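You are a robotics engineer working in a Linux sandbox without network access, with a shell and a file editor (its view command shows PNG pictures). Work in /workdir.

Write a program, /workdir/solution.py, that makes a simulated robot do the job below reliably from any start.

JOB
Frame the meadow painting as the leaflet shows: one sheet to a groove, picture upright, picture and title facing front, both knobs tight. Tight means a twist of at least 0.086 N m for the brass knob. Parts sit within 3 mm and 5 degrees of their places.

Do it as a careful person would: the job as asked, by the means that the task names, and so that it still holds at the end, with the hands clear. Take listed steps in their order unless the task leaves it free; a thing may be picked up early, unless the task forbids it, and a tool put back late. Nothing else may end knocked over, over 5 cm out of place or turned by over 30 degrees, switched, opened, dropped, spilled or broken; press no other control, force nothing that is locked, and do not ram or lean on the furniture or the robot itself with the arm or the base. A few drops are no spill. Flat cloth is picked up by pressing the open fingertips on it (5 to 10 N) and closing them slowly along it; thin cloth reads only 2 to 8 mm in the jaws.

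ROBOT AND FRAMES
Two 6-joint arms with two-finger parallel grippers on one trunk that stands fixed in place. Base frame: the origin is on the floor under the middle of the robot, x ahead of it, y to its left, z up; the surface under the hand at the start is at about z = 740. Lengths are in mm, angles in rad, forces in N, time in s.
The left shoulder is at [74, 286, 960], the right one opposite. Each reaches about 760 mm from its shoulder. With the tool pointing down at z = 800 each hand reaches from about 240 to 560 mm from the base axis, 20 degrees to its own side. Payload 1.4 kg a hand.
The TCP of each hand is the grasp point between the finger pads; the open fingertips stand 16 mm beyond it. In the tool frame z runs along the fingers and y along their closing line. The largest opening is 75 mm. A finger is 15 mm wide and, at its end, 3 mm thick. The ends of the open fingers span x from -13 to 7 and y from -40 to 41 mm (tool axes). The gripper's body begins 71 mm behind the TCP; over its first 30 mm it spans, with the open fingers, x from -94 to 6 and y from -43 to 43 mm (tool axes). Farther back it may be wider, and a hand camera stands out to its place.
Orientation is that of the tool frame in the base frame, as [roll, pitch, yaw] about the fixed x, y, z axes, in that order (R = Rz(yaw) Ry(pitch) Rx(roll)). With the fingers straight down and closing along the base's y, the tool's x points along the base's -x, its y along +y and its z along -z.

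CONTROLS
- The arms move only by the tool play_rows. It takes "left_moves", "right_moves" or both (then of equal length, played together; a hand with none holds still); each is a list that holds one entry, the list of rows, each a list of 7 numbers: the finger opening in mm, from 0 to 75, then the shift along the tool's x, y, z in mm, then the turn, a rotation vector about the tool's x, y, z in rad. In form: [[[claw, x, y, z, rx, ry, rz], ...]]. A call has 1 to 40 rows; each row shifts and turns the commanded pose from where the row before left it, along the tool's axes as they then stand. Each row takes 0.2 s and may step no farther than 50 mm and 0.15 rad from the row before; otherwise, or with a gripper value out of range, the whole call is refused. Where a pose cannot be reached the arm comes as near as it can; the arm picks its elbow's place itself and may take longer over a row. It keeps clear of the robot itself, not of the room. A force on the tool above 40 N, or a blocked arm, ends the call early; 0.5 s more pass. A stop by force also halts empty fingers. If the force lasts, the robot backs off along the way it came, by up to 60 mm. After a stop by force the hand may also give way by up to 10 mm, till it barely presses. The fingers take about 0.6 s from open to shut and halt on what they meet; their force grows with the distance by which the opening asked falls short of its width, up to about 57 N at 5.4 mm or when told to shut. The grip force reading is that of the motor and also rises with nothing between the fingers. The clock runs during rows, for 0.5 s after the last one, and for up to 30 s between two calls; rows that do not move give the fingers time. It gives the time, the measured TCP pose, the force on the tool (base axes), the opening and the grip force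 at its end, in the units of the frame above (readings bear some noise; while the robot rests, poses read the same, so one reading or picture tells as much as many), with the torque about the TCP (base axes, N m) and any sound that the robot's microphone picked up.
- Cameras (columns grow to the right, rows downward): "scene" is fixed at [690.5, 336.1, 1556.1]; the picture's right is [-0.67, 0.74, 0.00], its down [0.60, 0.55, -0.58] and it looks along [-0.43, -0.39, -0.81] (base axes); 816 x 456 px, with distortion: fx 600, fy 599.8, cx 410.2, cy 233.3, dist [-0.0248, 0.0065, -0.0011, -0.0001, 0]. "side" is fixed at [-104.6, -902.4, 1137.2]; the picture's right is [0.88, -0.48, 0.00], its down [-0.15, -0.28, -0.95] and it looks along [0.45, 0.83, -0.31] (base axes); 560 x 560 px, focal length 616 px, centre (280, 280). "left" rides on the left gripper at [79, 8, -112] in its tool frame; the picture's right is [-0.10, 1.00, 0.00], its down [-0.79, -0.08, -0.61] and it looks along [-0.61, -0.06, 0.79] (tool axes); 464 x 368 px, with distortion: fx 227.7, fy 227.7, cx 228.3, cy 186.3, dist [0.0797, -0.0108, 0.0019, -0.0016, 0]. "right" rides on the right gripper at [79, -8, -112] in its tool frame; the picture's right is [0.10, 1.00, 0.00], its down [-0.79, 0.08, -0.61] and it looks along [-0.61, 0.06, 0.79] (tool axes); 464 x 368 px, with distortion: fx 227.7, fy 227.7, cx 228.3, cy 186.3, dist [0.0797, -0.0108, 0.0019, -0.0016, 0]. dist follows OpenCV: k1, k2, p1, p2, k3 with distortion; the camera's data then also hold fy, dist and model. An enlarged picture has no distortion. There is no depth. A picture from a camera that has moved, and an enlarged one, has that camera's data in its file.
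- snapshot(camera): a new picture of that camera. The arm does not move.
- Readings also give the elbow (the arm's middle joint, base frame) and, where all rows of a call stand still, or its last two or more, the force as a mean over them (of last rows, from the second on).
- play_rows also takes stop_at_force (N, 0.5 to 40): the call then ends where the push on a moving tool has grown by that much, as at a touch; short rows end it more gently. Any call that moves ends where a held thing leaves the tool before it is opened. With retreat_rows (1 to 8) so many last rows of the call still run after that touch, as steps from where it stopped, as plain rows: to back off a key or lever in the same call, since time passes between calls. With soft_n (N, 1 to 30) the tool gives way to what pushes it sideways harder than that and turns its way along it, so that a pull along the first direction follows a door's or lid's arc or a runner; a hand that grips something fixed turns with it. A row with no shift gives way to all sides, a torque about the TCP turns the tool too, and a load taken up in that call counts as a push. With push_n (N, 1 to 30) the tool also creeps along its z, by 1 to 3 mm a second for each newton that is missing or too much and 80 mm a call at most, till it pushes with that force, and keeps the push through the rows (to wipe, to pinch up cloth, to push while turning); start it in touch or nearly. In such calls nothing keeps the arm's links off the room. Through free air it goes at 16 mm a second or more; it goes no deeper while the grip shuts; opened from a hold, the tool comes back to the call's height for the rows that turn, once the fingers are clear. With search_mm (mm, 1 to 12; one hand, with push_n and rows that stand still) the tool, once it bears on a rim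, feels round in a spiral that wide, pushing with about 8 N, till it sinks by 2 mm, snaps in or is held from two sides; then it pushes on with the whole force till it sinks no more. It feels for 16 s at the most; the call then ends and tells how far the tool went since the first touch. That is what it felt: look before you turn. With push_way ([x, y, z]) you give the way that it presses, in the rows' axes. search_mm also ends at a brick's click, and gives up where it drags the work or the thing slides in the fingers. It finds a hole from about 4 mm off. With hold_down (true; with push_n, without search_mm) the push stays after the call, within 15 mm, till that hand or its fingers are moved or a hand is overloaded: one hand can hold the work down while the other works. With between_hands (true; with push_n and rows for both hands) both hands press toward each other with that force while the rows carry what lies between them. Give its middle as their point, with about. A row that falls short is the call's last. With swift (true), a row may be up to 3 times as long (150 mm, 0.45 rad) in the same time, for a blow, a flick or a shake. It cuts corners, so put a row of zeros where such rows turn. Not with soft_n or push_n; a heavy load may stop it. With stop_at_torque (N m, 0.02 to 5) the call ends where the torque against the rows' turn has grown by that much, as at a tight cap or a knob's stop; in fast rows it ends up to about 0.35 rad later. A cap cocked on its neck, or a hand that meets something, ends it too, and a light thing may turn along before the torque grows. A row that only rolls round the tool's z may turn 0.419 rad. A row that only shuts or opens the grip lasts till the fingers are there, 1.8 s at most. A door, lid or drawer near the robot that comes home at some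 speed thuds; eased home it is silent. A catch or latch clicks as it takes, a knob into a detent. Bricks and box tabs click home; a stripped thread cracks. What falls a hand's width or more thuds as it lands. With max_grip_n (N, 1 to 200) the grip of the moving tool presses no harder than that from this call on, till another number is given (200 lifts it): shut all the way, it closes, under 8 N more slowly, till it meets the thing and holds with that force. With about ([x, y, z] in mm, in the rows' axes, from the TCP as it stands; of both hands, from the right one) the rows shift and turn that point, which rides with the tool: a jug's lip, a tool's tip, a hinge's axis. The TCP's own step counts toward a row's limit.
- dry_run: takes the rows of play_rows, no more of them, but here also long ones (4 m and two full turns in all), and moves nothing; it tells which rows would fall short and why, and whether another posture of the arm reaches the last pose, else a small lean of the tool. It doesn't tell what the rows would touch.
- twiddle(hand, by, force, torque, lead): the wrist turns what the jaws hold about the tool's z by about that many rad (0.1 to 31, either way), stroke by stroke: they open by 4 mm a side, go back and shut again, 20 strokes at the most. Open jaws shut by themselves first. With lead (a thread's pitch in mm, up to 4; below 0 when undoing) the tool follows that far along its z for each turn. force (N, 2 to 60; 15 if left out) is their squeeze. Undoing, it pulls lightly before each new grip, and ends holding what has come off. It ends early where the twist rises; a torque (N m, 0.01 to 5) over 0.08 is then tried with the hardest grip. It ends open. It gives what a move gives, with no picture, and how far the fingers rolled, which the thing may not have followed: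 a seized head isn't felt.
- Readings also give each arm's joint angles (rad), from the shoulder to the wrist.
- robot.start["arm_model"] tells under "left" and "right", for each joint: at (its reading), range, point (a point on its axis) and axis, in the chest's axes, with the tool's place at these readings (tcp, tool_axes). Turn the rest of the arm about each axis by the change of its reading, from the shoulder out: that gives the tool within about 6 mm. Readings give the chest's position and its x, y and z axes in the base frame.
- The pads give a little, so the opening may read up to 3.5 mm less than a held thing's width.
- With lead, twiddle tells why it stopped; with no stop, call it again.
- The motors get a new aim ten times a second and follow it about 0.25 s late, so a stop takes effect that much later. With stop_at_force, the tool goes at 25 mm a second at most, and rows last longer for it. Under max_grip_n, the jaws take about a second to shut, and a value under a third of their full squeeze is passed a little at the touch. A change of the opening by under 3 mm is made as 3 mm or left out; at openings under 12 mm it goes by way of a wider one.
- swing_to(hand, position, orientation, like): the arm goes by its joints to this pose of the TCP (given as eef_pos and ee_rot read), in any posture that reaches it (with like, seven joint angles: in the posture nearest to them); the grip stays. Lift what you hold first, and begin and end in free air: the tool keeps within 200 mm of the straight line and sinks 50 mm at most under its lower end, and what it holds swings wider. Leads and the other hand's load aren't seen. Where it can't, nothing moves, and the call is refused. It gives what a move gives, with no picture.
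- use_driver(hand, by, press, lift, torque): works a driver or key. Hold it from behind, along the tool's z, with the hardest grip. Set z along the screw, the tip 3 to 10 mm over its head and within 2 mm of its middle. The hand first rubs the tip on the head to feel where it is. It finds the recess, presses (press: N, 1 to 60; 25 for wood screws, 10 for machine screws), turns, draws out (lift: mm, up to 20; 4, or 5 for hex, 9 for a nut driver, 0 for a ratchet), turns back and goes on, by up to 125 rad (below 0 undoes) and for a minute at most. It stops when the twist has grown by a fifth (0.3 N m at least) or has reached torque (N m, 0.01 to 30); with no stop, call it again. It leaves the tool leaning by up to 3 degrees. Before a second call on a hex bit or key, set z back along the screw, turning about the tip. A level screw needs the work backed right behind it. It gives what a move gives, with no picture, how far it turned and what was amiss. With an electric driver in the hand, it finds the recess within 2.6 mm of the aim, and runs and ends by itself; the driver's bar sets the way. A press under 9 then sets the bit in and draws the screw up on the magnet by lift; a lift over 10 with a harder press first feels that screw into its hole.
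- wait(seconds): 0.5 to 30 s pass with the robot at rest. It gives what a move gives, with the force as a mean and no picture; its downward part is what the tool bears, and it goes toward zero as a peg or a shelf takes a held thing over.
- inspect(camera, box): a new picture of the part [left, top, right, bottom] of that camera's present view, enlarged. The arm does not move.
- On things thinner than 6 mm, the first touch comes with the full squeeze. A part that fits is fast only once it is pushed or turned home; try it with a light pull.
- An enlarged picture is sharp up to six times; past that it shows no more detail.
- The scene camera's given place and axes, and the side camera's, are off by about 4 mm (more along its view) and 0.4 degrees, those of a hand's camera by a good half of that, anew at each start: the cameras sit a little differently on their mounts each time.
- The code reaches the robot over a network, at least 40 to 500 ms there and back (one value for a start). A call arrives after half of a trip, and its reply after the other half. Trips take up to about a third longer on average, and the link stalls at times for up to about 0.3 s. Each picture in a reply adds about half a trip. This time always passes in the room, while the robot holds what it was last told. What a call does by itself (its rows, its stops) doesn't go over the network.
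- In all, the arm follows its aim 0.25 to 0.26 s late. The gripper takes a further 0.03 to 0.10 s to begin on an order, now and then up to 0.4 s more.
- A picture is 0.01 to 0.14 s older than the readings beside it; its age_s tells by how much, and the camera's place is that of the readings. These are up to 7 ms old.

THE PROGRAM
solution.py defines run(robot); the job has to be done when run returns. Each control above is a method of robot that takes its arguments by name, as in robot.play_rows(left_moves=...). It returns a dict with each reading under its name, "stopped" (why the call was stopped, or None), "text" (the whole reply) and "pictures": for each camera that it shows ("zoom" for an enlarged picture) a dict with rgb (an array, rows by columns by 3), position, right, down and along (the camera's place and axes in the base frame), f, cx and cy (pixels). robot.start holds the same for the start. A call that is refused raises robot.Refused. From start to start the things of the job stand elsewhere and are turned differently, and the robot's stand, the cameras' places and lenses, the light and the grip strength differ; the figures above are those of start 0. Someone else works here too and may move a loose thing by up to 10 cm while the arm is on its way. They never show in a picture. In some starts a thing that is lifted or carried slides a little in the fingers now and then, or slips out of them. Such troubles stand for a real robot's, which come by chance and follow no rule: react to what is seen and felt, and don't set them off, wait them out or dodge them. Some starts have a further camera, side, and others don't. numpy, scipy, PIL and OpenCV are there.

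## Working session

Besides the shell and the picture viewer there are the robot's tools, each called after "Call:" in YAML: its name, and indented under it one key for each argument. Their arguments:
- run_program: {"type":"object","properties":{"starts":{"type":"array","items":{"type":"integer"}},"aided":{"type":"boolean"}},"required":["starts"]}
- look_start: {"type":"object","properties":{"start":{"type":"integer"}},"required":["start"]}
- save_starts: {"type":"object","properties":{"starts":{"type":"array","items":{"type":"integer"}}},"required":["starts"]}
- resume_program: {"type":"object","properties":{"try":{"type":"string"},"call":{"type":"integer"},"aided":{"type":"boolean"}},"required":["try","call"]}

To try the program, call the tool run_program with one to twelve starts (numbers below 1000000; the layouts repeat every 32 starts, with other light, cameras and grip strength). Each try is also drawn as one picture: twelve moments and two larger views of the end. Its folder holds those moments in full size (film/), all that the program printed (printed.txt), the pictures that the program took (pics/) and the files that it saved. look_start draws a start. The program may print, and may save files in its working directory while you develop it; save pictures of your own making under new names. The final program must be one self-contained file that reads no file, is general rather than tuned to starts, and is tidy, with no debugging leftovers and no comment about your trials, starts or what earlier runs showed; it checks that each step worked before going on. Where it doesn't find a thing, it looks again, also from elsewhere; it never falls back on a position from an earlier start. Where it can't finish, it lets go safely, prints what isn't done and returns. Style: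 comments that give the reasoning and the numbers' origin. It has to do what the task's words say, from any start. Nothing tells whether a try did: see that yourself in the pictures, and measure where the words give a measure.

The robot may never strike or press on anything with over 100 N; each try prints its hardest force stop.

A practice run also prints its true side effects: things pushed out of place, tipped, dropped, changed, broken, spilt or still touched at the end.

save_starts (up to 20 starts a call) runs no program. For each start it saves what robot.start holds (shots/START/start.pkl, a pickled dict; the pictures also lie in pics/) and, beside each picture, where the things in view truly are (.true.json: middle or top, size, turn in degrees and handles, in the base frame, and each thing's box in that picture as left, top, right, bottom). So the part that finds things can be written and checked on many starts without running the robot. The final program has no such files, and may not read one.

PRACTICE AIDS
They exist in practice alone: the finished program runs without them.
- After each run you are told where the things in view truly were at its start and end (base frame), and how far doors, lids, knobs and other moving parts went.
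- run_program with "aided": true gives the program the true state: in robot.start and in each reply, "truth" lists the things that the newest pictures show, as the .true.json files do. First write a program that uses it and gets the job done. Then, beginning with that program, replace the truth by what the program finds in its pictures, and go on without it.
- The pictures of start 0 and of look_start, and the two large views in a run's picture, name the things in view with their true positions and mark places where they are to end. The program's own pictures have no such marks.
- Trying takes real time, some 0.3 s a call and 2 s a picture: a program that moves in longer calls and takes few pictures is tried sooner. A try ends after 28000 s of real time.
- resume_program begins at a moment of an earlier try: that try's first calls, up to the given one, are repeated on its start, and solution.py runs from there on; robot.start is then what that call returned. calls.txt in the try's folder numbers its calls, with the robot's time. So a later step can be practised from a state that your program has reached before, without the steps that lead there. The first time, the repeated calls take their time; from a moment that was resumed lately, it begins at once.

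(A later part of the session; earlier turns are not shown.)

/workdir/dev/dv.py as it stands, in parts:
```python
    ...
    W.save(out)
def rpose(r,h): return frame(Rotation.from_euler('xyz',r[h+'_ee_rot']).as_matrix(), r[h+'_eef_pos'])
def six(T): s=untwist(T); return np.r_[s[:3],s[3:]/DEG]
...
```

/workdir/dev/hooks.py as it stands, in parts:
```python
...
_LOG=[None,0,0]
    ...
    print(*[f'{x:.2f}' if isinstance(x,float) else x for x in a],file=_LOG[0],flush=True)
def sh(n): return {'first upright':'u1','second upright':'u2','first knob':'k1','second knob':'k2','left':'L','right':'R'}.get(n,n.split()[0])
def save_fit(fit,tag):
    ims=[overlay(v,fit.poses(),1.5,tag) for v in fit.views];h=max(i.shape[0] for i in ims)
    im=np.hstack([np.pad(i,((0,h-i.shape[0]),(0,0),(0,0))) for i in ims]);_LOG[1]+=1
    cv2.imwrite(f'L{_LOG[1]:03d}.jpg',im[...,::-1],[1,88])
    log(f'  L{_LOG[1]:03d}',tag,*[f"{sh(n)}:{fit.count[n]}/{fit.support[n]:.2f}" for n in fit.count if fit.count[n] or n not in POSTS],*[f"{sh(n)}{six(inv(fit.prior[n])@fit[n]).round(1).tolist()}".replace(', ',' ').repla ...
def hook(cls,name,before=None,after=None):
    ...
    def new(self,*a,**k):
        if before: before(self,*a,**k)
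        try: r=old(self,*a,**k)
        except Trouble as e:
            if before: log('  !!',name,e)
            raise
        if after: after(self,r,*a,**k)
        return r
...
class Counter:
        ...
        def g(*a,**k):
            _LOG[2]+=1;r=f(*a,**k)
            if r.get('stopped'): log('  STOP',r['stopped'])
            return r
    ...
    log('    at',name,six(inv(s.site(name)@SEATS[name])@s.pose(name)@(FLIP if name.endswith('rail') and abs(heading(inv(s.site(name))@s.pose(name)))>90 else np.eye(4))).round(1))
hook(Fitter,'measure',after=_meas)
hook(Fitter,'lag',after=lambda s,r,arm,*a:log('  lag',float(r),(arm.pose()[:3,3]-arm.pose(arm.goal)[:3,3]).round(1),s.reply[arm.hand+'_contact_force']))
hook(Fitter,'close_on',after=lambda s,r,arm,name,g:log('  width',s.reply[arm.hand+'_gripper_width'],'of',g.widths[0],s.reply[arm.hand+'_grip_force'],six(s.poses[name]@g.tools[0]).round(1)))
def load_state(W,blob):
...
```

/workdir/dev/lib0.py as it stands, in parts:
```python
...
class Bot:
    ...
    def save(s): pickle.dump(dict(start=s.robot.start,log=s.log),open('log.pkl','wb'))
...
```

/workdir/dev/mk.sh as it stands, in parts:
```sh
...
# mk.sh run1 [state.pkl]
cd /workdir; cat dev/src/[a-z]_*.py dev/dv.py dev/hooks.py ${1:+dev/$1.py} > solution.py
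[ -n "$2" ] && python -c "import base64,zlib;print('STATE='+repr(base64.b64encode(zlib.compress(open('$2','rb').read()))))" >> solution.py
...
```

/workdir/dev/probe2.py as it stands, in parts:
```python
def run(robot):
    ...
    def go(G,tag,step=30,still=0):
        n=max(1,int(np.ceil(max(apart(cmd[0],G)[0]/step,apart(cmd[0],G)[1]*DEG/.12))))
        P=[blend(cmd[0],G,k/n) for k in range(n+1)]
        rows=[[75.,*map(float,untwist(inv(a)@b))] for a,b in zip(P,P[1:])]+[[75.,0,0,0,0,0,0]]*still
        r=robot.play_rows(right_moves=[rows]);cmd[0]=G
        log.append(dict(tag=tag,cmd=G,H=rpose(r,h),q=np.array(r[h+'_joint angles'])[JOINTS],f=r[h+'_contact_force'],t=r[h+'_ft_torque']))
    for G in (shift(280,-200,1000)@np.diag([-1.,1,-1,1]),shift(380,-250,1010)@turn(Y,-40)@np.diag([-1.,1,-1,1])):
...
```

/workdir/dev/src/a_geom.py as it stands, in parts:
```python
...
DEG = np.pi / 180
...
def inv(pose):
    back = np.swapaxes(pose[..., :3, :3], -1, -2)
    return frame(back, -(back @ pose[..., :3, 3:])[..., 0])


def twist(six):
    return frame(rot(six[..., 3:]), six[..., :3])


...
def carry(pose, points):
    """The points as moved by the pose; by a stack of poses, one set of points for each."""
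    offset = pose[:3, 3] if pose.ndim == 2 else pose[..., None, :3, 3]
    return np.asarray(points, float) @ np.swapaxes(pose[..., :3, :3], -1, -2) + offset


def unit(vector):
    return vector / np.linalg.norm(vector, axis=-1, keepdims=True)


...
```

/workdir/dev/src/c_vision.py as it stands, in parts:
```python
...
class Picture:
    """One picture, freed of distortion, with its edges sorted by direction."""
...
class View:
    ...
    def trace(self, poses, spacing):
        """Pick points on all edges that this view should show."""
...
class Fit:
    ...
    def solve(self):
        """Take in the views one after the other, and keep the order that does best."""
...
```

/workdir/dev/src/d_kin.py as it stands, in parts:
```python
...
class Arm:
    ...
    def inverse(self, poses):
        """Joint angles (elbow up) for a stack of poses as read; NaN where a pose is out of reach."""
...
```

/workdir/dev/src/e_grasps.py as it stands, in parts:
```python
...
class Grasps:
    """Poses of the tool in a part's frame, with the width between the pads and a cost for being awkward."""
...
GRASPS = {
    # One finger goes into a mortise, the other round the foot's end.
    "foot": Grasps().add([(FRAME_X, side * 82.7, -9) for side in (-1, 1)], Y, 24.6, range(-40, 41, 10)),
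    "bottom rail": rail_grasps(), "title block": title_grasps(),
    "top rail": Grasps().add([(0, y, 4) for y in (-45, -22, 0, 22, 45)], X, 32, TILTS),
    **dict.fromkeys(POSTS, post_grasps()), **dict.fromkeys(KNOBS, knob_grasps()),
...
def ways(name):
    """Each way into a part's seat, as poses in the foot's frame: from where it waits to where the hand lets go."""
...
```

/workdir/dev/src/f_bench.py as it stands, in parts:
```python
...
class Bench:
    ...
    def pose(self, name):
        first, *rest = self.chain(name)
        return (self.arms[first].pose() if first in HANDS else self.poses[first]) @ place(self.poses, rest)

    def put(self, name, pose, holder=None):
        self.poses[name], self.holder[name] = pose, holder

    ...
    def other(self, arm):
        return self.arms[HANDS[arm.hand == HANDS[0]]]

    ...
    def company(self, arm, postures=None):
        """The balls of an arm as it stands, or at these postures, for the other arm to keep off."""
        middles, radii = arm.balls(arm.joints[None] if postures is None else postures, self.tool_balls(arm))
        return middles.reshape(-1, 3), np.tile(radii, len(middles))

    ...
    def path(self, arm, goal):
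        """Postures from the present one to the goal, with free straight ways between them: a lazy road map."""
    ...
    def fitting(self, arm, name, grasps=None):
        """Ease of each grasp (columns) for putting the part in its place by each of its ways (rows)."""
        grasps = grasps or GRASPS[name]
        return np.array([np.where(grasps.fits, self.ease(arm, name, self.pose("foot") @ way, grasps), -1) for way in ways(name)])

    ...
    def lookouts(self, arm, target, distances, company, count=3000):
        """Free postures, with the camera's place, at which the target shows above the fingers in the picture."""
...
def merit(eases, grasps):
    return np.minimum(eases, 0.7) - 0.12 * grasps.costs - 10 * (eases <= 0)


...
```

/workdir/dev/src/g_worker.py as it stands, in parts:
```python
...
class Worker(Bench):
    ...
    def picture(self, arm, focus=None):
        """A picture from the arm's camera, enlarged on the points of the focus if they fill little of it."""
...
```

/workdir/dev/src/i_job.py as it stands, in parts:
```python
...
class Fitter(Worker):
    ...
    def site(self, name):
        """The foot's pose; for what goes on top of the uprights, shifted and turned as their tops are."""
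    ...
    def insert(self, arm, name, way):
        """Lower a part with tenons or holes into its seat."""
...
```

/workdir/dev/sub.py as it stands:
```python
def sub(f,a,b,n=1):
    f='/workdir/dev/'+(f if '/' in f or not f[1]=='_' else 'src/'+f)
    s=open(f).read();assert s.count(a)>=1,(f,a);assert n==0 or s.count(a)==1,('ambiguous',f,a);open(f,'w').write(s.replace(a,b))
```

```bash
cd /workdir && cat > dev/tr.sh <<'E'
#!/bin/bash
# tr.sh RUN START from-pattern nlines [width]
f=$(ls -d /workdir/runs/*$1_start$2|tail -1)/trace.txt
awk -v p="$3" '$0~p{f=1} f' $f | grep -v "^  sight" | head -${4:-40} | cut -c1-${5:-210}
E
chmod +x dev/tr.sh; dev/tr.sh 012 0 "STATE bottom" 34; echo ======; dev/tr.sh 012 5 "STATE backing" 32; echo =====;  dev/tr.sh 012 6 "STATE window" 32
```

```text
STATE bottom rail call 100
take right bottom rail tool[0 6 24 110 110 -30] c100
  L009 r bottom:108/0.87 bottom[6.3 5.5 -0.4 -0.5 0.3 -0.6] R[-1.7 -1.6 -0.1 0.1 -0.1 0]
  settle 1.50 [ 0.3  1.4 -0.8] trim [0. 0. 0.] c104
  settle 1.00 [ 0.2  0.5 -1. ] trim [-0.3  1.1 -1.3] c106
  width 31.20 of 32.00 56.60 [-0.6  0.   0.6  0.   0.1  0. ]
fit_part right bottom rail c108
line_up right bottom rail  c108
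park left c108
  L010 r+l foot:209/1.00 u1:82/1.00 u2:380/0.99 bottom:164/0.82 foot[-0.1 -0.6 0 0 0 -0.2] u1[0.1 -0.1 0 0 0 -0.1] u2[0.1 -0.1 0 0.1 0 0.1] bottom[0.2 -0.8 0.6 0.4 -0.1 0] R[-0.2 0.3 0.8 0.1 -0.1 0] L[0.1 -0.3 
    at bottom rail [-52.4  -0.4  55.4  -0.1 -37.7   0.1]
thread right bottom rail   100.60 c112
  settle 0.60 [ 0.3 -0.2  0.6] trim [3.8 2.5 3.9] c119
  L011 r+l foot:168/0.84 u1:124/1.00 u2:310/0.96 bottom:171/0.85 foot[-0.1 0.2 0 0 0 0] u1[-0.1 0 0 -0.1 0 0] u2[0 0 0 0 0 0.2] bottom[0.1 -0.2 -0.1 0 -0.2 -0.1] R[0.1 0.1 0.1 0.1 0 0] L[0 -0.1 0 0 0 0]
    at bottom rail [-36.5   1.1  54.4   1.  -37.1   3.7]
  settle 0.60 [0.1 0.1 0.7] trim [3.2 1.9 3.4] c125
  lag 0.14 [-0.2  1.1  0.1] [-1.4, -0.6, 0.1]
  L012 r+l foot:78/0.84 u1:166/0.94 u2:52/0.95 bottom:148/0.89 foot[-0.6 0.4 0 0 0 0.1] u1[0.1 -0.1 0 -0.1 0 0.2] u2[0 0 0 0.1 0 -0.1] bottom[0.1 0 -0.2 -0.3 0 0] R[0.3 -0.2 0.2 0 0 0.1] L[0 -0.1 0.1 0 0.1 0]
    at bottom rail [ -3.6  -0.1  24.2   0.2 -37.7   0.1]
  settle 0.60 [0.2 0.  0.3] trim [1.7 0.2 2.2] c134
  L013 r+l foot:82/0.85 u1:124/0.82 u2:38/0.62 bottom:166/0.86 foot[0.1 -0.4 0 0 0 -0.1] u1[-0.1 -0.1 0 0 0 0.6] u2[0 0 0 0 0 -0.2] bottom[0.2 -0.6 -0.3 -0.1 -0.1 0] R[-0.4 0 -0.1 0 0 -0.1] L[-0.1 -0.1 -0.1 0 0
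    at bottom rail [ -6.    0.6   9.7   0.5 -37.7   0.3]
let_go right bottom rail foot c137
  L014 r+l foot:115/0.92 u1:178/0.97 u2:97/0.75 bottom:59/0.47 foot[0 0 0 0 0 0.1] u1[0 0 0 -0.2 0 -0.2] u2[-0.1 0 0 0 0 0] bottom[0.1 0.2 -1.4 -0.6 1.1 0.5] R[0.2 0.4 0.4 0 0.1 -0.1] L[0 -0.1 0 0 0 0]
STATE backing board call 141
take left backing board tool[0 43 151 116 -116 21] c141
  L015 l rack:160/0.76 backing:56/0.69 rack[-0.4 -1.1 0 0 0 -0.1] backing[0 -0.2 0 0 0.1 0] L[-0.8 -0.2 0.3 0.1 0 0]
  settle 1.50 [0.1 0.2 0.6] trim [-0.9  0.4 -1.8] c146
  settle 1.00 [-0.8  0.3 -0.4] trim [-0.9  0.4 -1.8] c147
  width 1.10 of 2.00 56.90 [ 0.1  0.  -1.1  0.  -0.   0. ]
hand_over left backing board tool[0 -9 147 -91 91 52]  c149
  L016 l+r backing:147/0.95 backing[-0.3 2.8 -1.5 1.0 0 -0.2] L[-0.1 -0.8 0.3 0.1 0 0.1] R[-0.3 0.8 -0.2 -0.1 0 0]
  settle 1.50 [ 0.  -0.3 -1.4] trim [1.5 1.6 2. ] c156
  settle 1.00 [-0.2  0.8  0.8] trim [1.5 1.6 2. ] c157
======
STATE backing board call 155
take left backing board tool[0 43 151 116 -116 21] c155
  L016 l rack:151/0.73 backing:51/0.62 rack[0.3 -0.6 0 0 0 -0.1] backing[0 0.1 0 0 0 0] L[-0.3 0.2 -0.2 0 0 0]
  settle 1.50 [ 0.8 -0.   2.4] trim [-0.4  0.  -2.8] c160
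  settle 1.00 [-0.2 -0.8  1.1] trim [-0.4  0.  -2.8] c161
  width 1.10 of 2.00 54.90 [ 1.4  0.  -0.6  0.   0.2  0. ]
hand_over left backing board tool[0 -9 147 -91 91 52]  c163
  L017 l+r backing:137/0.91 backing[0.9 -0.9 0.5 -0.2 0.1 0.6] L[0 0.3 0.1 0.1 0 -0.3] R[-0.1 -0.3 0 0.3 0 0.1]
  settle 1.50 [ 1.1  0.2 -0.5] trim [ 1.7 -0.9 -1.3] c170
  settle 1.00 [-0.3 -0.   0.3] trim [ 3.1 -0.8 -0.9] c173
  width 1.10 of 2.00 55.20 [ 0.1  0.   0.6  0.  -0.3  0. ]
fit_part right backing board c176
line_up right backing board  c176
  L018 r+l foot:34/1.00 u1:300/0.99 u2:173/0.62 backing:228/0.85 bottom:142/0.98 foot[-0.7 -0.4 0 0 0 0] u1[0.1 0.1 0 0 0 -0.2] u2[0 0.1 0 0 0 0.1] backing[0.4 -4.8 0.4 -0.3 0 0.2] R[0.1 -0.7 -0.7 0.1 -0.1 0] L
    at backing board [-29.7  -6.  156.7  -0.6  -0.2   0.2]
thread right backing board   112.00 c180
  settle 0.60 [-0.3 -0.1  0.2] trim [ 3.3 -1.1 -0.9] c186
  L019 r+l foot:33/1.00 u1:341/0.99 u2:185/0.64 backing:232/0.73 bottom:141/0.98 foot[0 -0.4 0 0 0 0] u1[0 0.1 0 0 0 0] u2[0 0 0 0.1 0 0.1] backing[0.1 -1.0 -0.7 0.1 0 0.1] R[0.1 0.1 0.6 0 0 0] L[0.3 -0.2 0 0 0
    at backing board [  0.2   1.3 148.5   3.7   0.4   0. ]
  settle 0.60 [-0.1  0.3  0.6] trim [ 3.3 -1.3  0. ] c190
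  lag 16.17 [ 3.1  2.1 16.2] [1.8, 0.3, 2.1]
  L020 r+l foot:35/0.97 u1:343/0.99 u2:123/0.38 backing:223/0.74 bottom:166/0.99 foot[-0.8 0.4 0 0 0 0] u1[0 0 0 0 0 -0.1] u2[0 -0.1 0 0.3 0 0.2] backing[0 -0.2 0.7 0.3 0 0] R[-0.4 -0.7 -0.1 0.1 0 0] L[0.3 0.3 
    at backing board [  6.9   3.2 140.4   3.3  -1.2   0.5]
  settle 0.60 [ 0.4  0.2 -0.2] trim [ 2.6 -0.4  1.1] c196
  L021 r+l foot:34/1.00 u1:342/0.99 u2:189/0.65 backing:233/0.75 bottom:144/0.99 foot[0.4 -0.6 0 0 0 0] u1[0 0.1 0 0 0 0] u2[0 0.1 0 -0.3 0 0] backing[0 -0.6 -0.2 -0.2 0 0] R[-0.1 0.4 0.5 0 0 0] L[0.1 -0.2 0.1 
    at backing board [ -1.5   2.1 149.6   3.4   0.4   0.1]
  settle 0.60 [ 0.  -0.1  0.4] trim [2.7 0.1 0.5] c200
  lag 16.41 [ 2.4  3.5 16.4] [-7.6, -2.3, -0.1]
  L022 r+l foot:35/0.97 u1:346/0.99 u2:117/0.37 backing:226/0.83 bottom:166/0.98 foot[-0.2 0.4 0 0 0 0] u1[0 0 0 0 0 0] u2[0 0 0 0.3 0 0.3] backing[0 -0.1 0.4 0.1 0 0] R[-0.1 -0.3 -0.2 0 0 0] L[0.1 0.1 0 -0.1 -
    at backing board [  5.1   5.4 140.7   3.3  -1.2   0.6]
  settle 0.60 [0.3 0.3 2.8] trim [ 2.4 -0.3  1.5] c211
  L023 r+l foot:34/1.00 u1:343/0.99 u2:194/0.65 backing:238/0.82 bottom:153/0.99 foot[0.2 -0.8 0 0 0 -0.1] u1[0 0.1 0 0 0 0] u2[0 0 0 -0.2 0 -0.1] backing[0 0.1 -0.9 -0.1 0 0] R[0 0.1 1.0 -0.1 0 0] L[0.5 -0.4 -
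=====
STATE window mount call 252
take right window mount tool[0 -7 150 -104 104 38] c252
park left c252
  L025 r rack:135/0.66 window:65/0.78 rack[-0.2 0.7 0 0 0 0.1] window[0 0.6 0 0 1.4 0] R[0.4 -0.1 -0.1 0.1 0 0]
  settle 1.50 [-0.1  0.2 -2.6] trim [ 1.6  2.1 -2.2] c258
  !! take the right hand was stopped: it fell short
```

```bash
cd /workdir && cat > dev/ml.py <<'E'
import sys,glob
from PIL import Image
# ml.py out_width RUN:START:Lnum ...
w=int(sys.argv[1]);ims=[]
for a in sys.argv[2:]:
    r,s,n=a.split(':');d=sorted(glob.glob(f'/workdir/runs/*{r}_start{s}'))[-1]
    im=Image.open(f'{d}/L{int(n):03d}.jpg' if n.isdigit() else glob.glob(f'{d}/{n}*')[0]).convert('RGB');k=w/1392 if n.isdigit() else w/im.width
    ims.append(im.resize((int(im.width*k),int(im.height*k)),Image.LANCZOS))
rows=[[]]
for i in ims:
    if sum(x.width for x in rows[-1])+i.width>max(w,1400): rows.append([])
    rows[-1].append(i)
W=Image.new('RGB',(max(sum(x.width for x in r) for r in rows),sum(max(x.height for x in r) for r in rows)));y=0
for r in rows:
    x=0
    for i in r: W.paste(i,(x,y));x+=i.width
    y+=max(i.height for i in r)
W.save('/workdir/m0.png')
E
python dev/ml.py 1200 012:0:13 012:0:14 012:5:20
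```

```text
(no output)
```

View /workdir/m0.png

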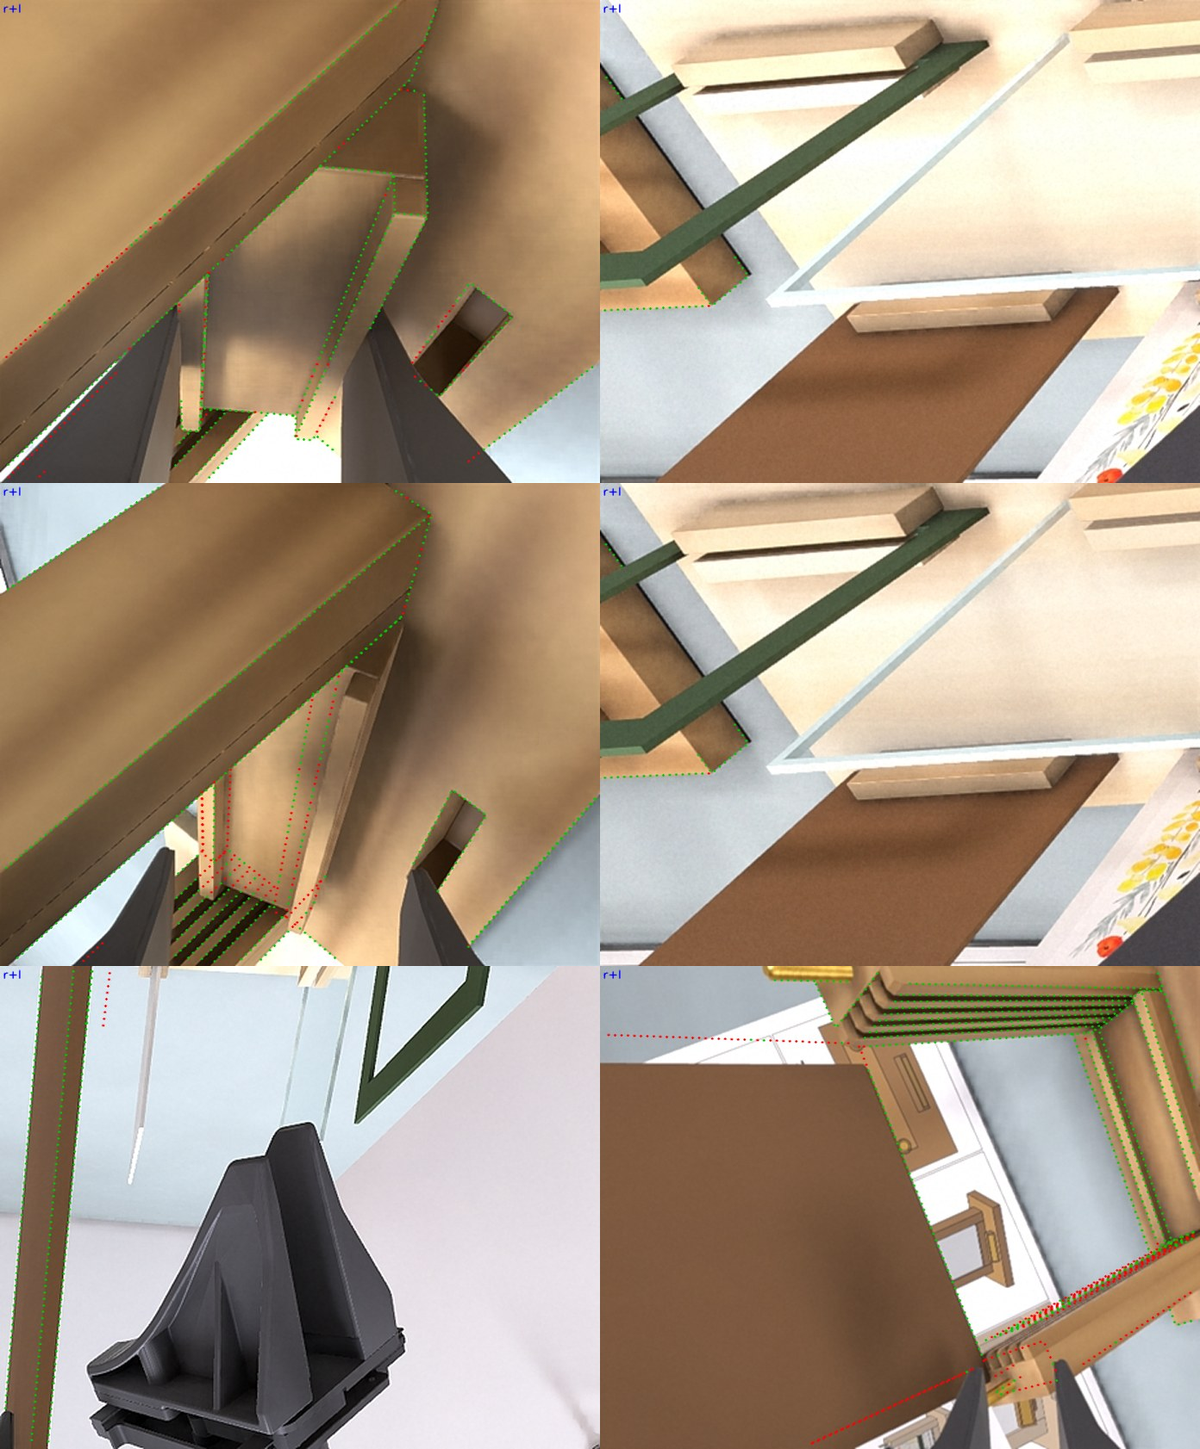

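```bash
cd /workdir && dev/tr.sh 012 1 "STATE title" 22 200; n=$(ls runs/012_start1/L*.jpg | tail -1 | grep -o '[0-9]*.jpg' | cut -c1-3); python dev/ml.py 1100 012:6:25 012:1:$n; ls runs/012_start6/film
```

```text
STATE title block call 379
take right title block tool[-1 0 17 0 180 0] c379
  L042 r title:61/0.97 title[5.1 2.1 0.3 -0.1 -0.4 -0.4] R[1.3 -0.5 0.6 0 0.1 0]
  settle 1.50 [ 1.  -0.5  0.1] trim [ 1.8  0.  -2.5] c384
  settle 1.00 [-0.9  0.1 -0.4] trim [ 1.8  0.  -2.5] c385
  width 67.00 of 68.00 53.50 [0.5 0.  0.2 0.  0.1 0. ]
set_down right title block  c387
park left c387
  L043 r title:56/0.84 title[-0.4 0 -0.4 0 -0.8 0.1] R[0 0 0 0 0 0]
  settle 1 [ 0.4 -0.6 -1.2] trim [ 3.5  1.5 -3.1] c393
let_go right title block  c394
take right title block tool[-8 0 18 0 135 0] c396
  L044 r title:49/0.73 title[0.1 1.0 -0.1 0.1 0.8 -0.1] R[-0.2 -0.3 -0.2 0 0 0]
  settle 1.50 [1.1 0.4 0.2] trim [ 4.7  0.9 -2.3] c402
  settle 1.00 [0.  0.1 0.1] trim [ 4.7  0.9 -2.3] c403
  width 67.00 of 68.00 53.60 [ 0.1  0.   0.   0.  -0.1  0. ]
fit_part right title block c405
line_up right title block  c405
  L045 r+l foot:269/0.82 u1:2/0.25 u2:25/1.00 title:276/0.78 top:0/0.00 bottom:151/0.92 foot[-0.9 -1.0 0 0 0 0.1] u1[0 0 0 0 0 0] u2[0.1 0.1 0 0 0 0] title[0.1 0.1 2.4 0.2 0.3 0] R[0.8 0.9 0.8 0.1 0 -
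    at title block [-4.   1.9 25.  -0.1  0.4  0.2]
insert right title block  c409
  settle 0.60 [-0.4  0.2 -0.7] trim [ 3.8 -1.1 -3.3] c412
00_0s.png
01_32s.png
02_52s.png
03_99s.png
04_118s.png
05_157s.png
06_187s.png
07_244s.png
08_290s.png
09_361s.png
10_423s.png
11_514s.png
```

View /workdir/m0.png

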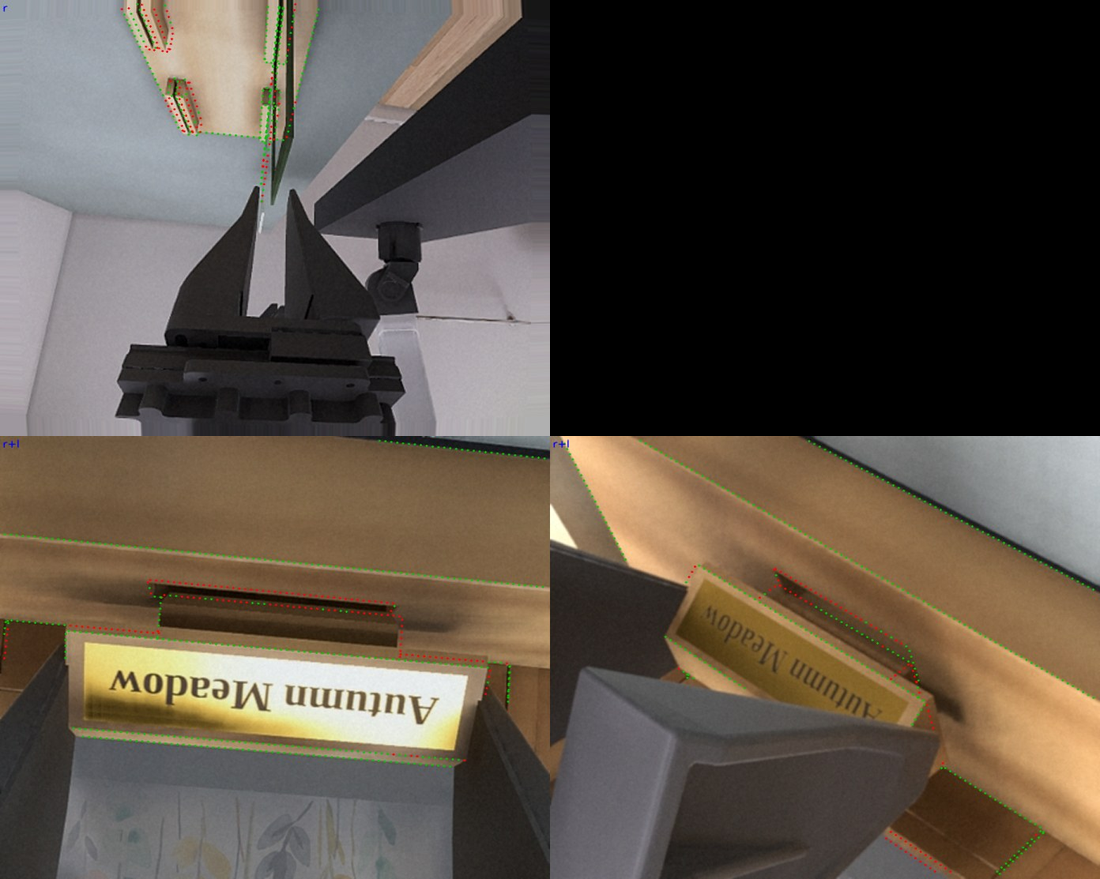

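```bash
cd /workdir && dev/tr.sh 012 1 "^insert right title" 40 200 | grep -E "at |lag|L04[678]"; python - <<'E'
from PIL import Image
a=Image.open('/workdir/runs/012_start6/film.png');print(a.size);a.crop((0,600,1280,1000)).save('/workdir/m0.png')
E
```

```text
  L046 r+l foot:257/0.77 u1:1/1.00 u2:18/1.00 title:271/0.80 top:0/0.00 bottom:64/0.63 foot[0.2 -0.1 0 0 0 0.1] u1[0 0 0 0 0 0] u2[0 0 0 0 0 0] title[-0.2 0 0 0 0 0.1] R[-0.2 0.5 -0.5 0.1 -0.1 0] L[0.
    at title block [-0.5  0.1 13.6  0.1 -0.3  0.1]
  lag 8.16 [-0.5 -0.5  8.2] [-4.6, -1.4, 7.3]
  L047 r+l foot:257/0.98 u2:11/0.92 title:244/0.86 top:0/0.00 bottom:148/0.87 foot[-0.1 0 0 0 0 0.3] u2[0 0 0 0 0 0] title[-0.5 0.1 0.1 0 0.6 0.2] R[0 0.4 -0.5 0.1 -0.1 -0.1] L[0 0.3 1.0 0.1 0.1 -0.2]
    at title block [-1.1  0.1  8.3 -0.3 -0.1  0. ]
  L048 r+l foot:263/0.78 u1:1/0.50 u2:18/0.95 title:259/0.77 top:0/0.00 bottom:70/0.67 foot[0.1 0.3 0 0 0 0.1] u1[0 0 0 0 0 0] u2[0.1 0 0 0 0 -0.1] title[0.1 0 0 0 -0.4 0] R[0.2 -0.1 0.7 0.1 0 0] L[0.
    at title block [ 0.6 -0.8 12.  -0.1 -0.5  0.1]
  lag 9.40 [-0.1 -0.2  9.4] [-3.1, -2.0, 7.7]
    at title block [-1.   0.9  9.4 -0.3 -0.3  0.6]
    at title block [ 0.8 -1.4 12.4 -0.1  0.  -0. ]
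  lag 10.14 [ 3.   2.6 10.1] [-1.6, -0.5, 5.8]
    at title block [ 2.4  3.4 10.4 -0.  -1.   0.2]
    at title block [ 0.1 -0.3 12.2 -0.1 -0.  -0.1]
  lag 9.64 [1.3 1.4 9.6] [-1.5, 0.1, 5.3]
    at title block [ 1.3  2.  10.1 -0.3 -0.8  0.2]
(1280, 1000)
```

View /workdir/m0.png

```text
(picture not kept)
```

```bash
cd /workdir && python dev/ml.py 1392 012:1:47 && grep -h -E "^insert|^thread|  lag|  at " runs/012_start{1,6}/trace.txt | awk '/^insert|^thread/{printf "\n%s %s %s:",$1,$3,$4;next} /lag/{printf " LAG %s",$2;next} {sub(/.*\[/,"[");gsub(/ +/," ");printf " %s",$0}' | cut -c1-330
```

```text
 [-2.6 -0.3 29.7 -0.2 0.3 0.4]
insert first upright: [ 0.7 1.1 19.6 -0.2 0.4 0.2] LAG 0.11 LAG 4.73 [ 2.5 1.4 21.5 -0.8 -1.3 -0.1]
insert second upright: [-1.2 -0.2 18.6 -0.1 -0.9 -0.1] LAG 8.72 [-2.8 -1.7 14.5 -0.3 -0.6 0.8] [-1.1 -0.6 17.4 -0.2 -0.8 0.1] LAG 0.79 LAG 3.62 [-51.5 -0.8 51.5 -0.6 -37.3 -0.2]
thread bottom rail: [-37.8 -0.9 55.4 -1.4 -37.2 -3.4] LAG -0.37 [ -2.6 -0.1 24. -0.5 -37.5 0.2] [ -4.3 -0.5 10. 0. -38. 0.1] [-32.3 -5.7 150.1 -0.5 0.2 0.1]
thread backing board: [ -0. -5.3 148.6 -4.4 0.6 -0.1] LAG 19.58 [ 9.4 15.7 143.2 1. -2. 0.2] [ -0.8 -4.3 147. -4.5 0.8 0.4] LAG -0.80 LAG 5.18 [-29.4 -4. 152.7 -0.6 0.5 0. ]
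thread meadow painting: [ -0.6 3. 148.7 3.7 0.4 -0. ] LAG 3.74 LAG 5.23 [-30.4 2.6 152.9 -0.3 0.4 0. ]
thread window mount: [ 1.1 2. 149.7 3.5 0.3 -0.1] LAG 1.99 LAG 3.51 [-30.7 0.3 150.9 -0.1 0.6 0.1]
thread clear pane: [ -0.2 -1.4 152.7 -4.3 0.2 0.2] LAG -2.81 LAG 2.42 [-0.8 -2.7 41.9 -0.4 -0.2 -0.5]
insert top rail: [-0.6 0.2 27.2 -0.5 0.2 0.1] LAG -0.53 LAG 5.24 [-4. 1.9 25. -0.1 0.4 0.2]
insert title block: [-0.5 0.1 13.6 0.1 -0.3 0.1] LAG 8.16 [-1.1 0.1 8.3 -0.3 -0.1 0. ] [ 0.6 -0.8 12. -0.1 -0.5 0.1] LAG 9.40 [-1. 0.9 9.4 -0.3 -0.3 0.6] [ 0.8 -1.4 12.4 -0.1 0. -0. ] LAG 10.14 [ 2.4 3.4 10.4 -0. -1. 0.2] [ 0.1 -0.3 12.2 -0.1 -0. -0.1] LAG 9.64 [ 1.3 2. 10.1 -0.3 -0.8 0.2] [-0.7 0.5 27.4 0.2 0.5 0.3]
insert first upright: [-0. 0.8 16.7 0.3 0.1 0.2] LAG 0.17 LAG 3.99 [-0.8 -0.2 25.9 0.1 -0. -0.1]
insert second upright: [ 1.6 1.8 16.4 0.3 -0.2 -0.1] LAG 0.65 LAG 3.86 [-46.7 1.9 55.9 -0.3 -37.7 -0.3]
thread bottom rail: [-39.6 -3. 53.9 -1.7 -37.8 -3.5] LAG 0.77 [ -3.6 1.2 23.6 0.1 -37.8 -0.3] [ -4.6 0.6 9.9 1.2 -38.2 -0. ] [-30.3 -5.2 156.1 -0.7 0. -0.1]
thread backing board: [ 2.1 1.3 150.4 3.8 -0.2 0.2] LAG 18.29 [ 4. 13.1 141.3 4.3 -1.1 -0.4] [ -0.8 2.1 148. 3.3 0.2 -0. ] LAG 2.14 LAG 3.14 [-31.5 -0.1 157.1 -0.4 0.7 0.1]
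thread meadow painting: [ 2. 1.4 150.4 3.9 0. -0.2] LAG 0.08 LAG 1.60
```

View /workdir/m0.png

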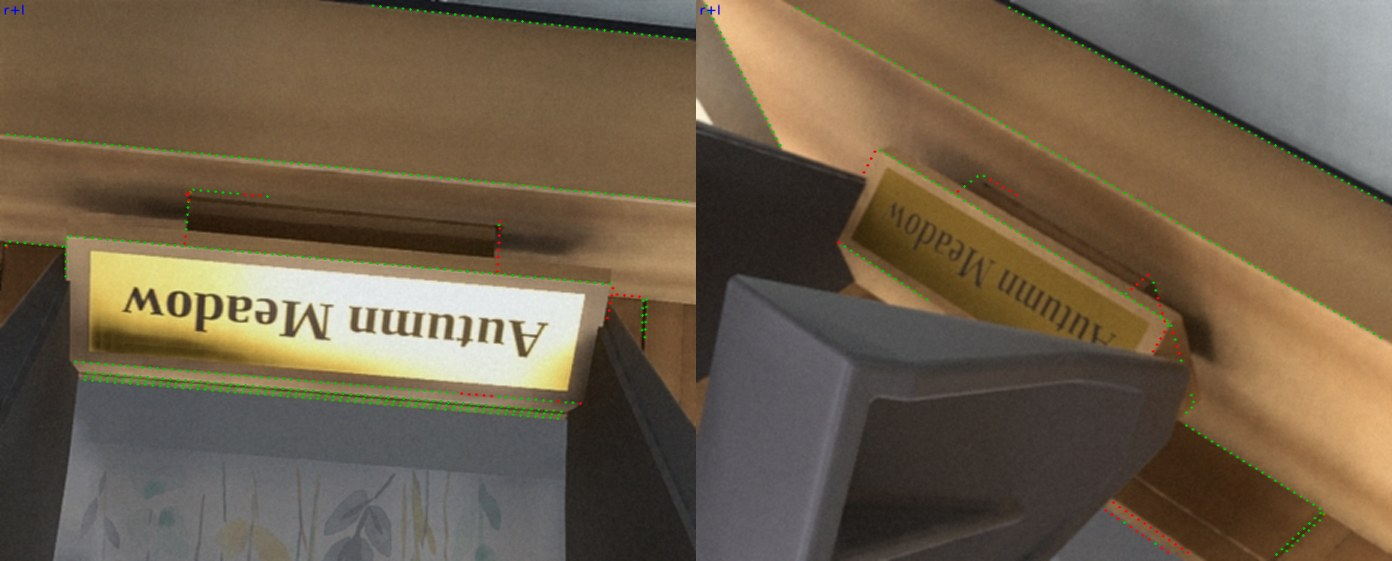

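```bash
cd /workdir
python - <<'E'
import sys;sys.path.insert(0,'/workdir/dev')
from sub import sub
sub('hooks.py',"hook(Fitter,'measure'","""_JD=[]
def _play(s,r,arm,*a,**k):
    _JD.append((arm.hand,arm.inverse(arm.aim)[0],arm.joints,s.reply[arm.hand+'_contact_force'],s.reply[arm.hand+'_ft_torque']))
    if len(_JD)%20==0: pickle.dump(_JD,open('jd.pkl','wb'))
hook(Worker,'play',after=_play)
def _state(W):
    d={k:v for k,v in W.__dict__.items() if k not in('robot','reply')};d['arms']={h:a.__dict__ for h,a in W.arms.items()}
    d['grasp']={k:(g.tools,g.widths,g.costs,g.fits) for k,g in W.grasp.items()};return d
def _look(s,fit,arms,doubts,focus=None,beside=()):
    pics=[dict(jpg=cv2.imencode('.png',v.picture.rgb)[1],f=v.picture.f,middle=v.picture.middle,pose=v.picture.pose) for v in fit.views]
    pickle.dump((_state(s),[a.hand for a in arms],doubts,focus,list(beside),pics),open(f'L{_LOG[1]:03d}.pkl','wb'))
hook(Worker,'look',after=_look)
hook(Fitter,'measure'""")
E
cat > dev/off.py <<'E'
# offline harness: exec(open('dev/off.py').read())
import glob
for _f in sorted(glob.glob('/workdir/dev/src/[a-z]_*.py'))+['/workdir/dev/dv.py']: exec(compile(open(_f).read(),_f,'exec'))
class Fake:
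    class Refused(Exception): pass
    def __init__(s,n):
        s.start=pickle.load(open(f'/workdir/shots/{n}/start.pkl','rb'));s.W=None;s.calls=0;s.rows=0
    def play_rows(s,left_moves=None,right_moves=None,**k):
        r={'stopped':None};s.calls+=1
        for h,m in(('left',left_moves),('right',right_moves)):
            a=s.W.arms[h];T=a.aim;w=a.claw
            for row in (m[0] if m else []):
                assert np.linalg.norm(row[1:4])<=50 and np.linalg.norm(row[4:])<=0.15,row
                T=T@twist(np.array(row[1:]));s.rows+=1
            r.update({h+'_eef_pos':T[:3,3],h+'_ee_rot':Rotation.from_matrix(T[:3,:3]).as_euler('xyz'),h+'_gripper_width':w,h+'_contact_force':[0,0,0],h+'_ft_torque':[0,0,0],h+'_grip_force':0})
        return r
def rundir(r,s): return sorted(glob.glob(f'/workdir/runs/*{r}_start{s}'))[-1]
def restore(n,d,cls=None):
    R=Fake(n%32 if os.path.exists(f'/workdir/shots/{n%32}') else 0);W=(cls or Fitter)(R);R.W=W;d=dict(d)
    for h,a in d.pop('arms').items(): W.arms[h].__dict__.update(a)
    d['grasp']={k:Grasps(*v) for k,v in d['grasp'].items()};W.__dict__.update(d);return W
def load_look(r,s,k):
    d,hands,doubts,focus,beside,pics=pickle.load(open(f'{rundir(r,s)}/L{k:03d}.pkl','rb'));W=restore(s,d);P=[]
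    for p in pics:
        T=p['pose'];P.append(Picture(dict(rgb=cv2.imdecode(p['jpg'],1),f=p['f'],cx=p['middle'][0]+.5,cy=p['middle'][1]+.5,position=T[:3,3],right=T[:3,0],down=T[:3,1],along=T[:3,2])))
    W.pics=dict(zip(hands,P));W.picture=lambda arm,focus=None:W.pics[arm.hand]
    return W,[W.arms[h] for h in hands],doubts,focus,beside
def sh(n): return {'first upright':'u1','second upright':'u2','first knob':'k1','second knob':'k2','left':'L','right':'R'}.get(n,n.split()[0])
def show(fit):
    return ' '.join([f"{sh(n)}:{fit.count[n]}/{fit.support[n]:.2f}" for n in fit.count if fit.count[n]]+[f"{sh(n)}{six(inv(fit.prior[n])@fit[n]).round(1).tolist()}".replace(', ',' ').replace('-0.0','0').replace('0.0','0') for n in fit.free if fit.count.get(n,1)])
E
cat > dev/t14.py <<'E'
exec(open('/workdir/dev/off.py').read())
for s,call in((0,100),(5,155)):
    d,n=pickle.load(open(f'{rundir("012",s)}/state_{call}.pkl','rb'));W=restore(s,d)
    name='bottom rail' if s==0 else 'backing board';arm=W.arms['right'];o=W.other(arm)
    e=W.fitting(arm,name);k=np.unravel_index(merit(e,GRASPS[name]).argmax(),e.shape);g=GRASPS[name][k[1]];way=ways(name)[k[0]]
    W.put(name,inv(g.tools[0]),'right');arm.opening=round(g.widths[0]);tools=W.site(name)@way@g.tools[0];arm.joints=arm.solve(tools[0])[0]
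    mouth=carry(W.pose('foot'),W.mouth(name));t=mouth.mean(0)
    for dist in((170,260),(260,400)):
        j,eyes=W.lookouts(o,t,dist,W.company(arm,arm.solve(tools)));S=unit(eyes-t)@W.pose('foot')[:3,:3]
        az=np.arctan2(S[:,1],-S[:,0])/DEG;print(s,dist,len(j),np.histogram(az,np.arange(-90,181,30))[0],np.histogram(np.arcsin(S[:,2])/DEG,np.arange(15,91,15))[0])
E
python dev/t14.py
```

```text
0 (170, 260) 0 [0 0 0 0 0 0 0 0 0] [0 0 0 0 0]
0 (260, 400) 54 [ 0  0  0  1 14 22 17  0  0] [ 2 23 21  8  0]
5 (170, 260) 127 [ 0  2 31 31 48 15  0  0  0] [63 51 12  1  0]
5 (260, 400) 283 [  0   1  47 119  93  23   0   0   0] [110 124  47   2   0]
```

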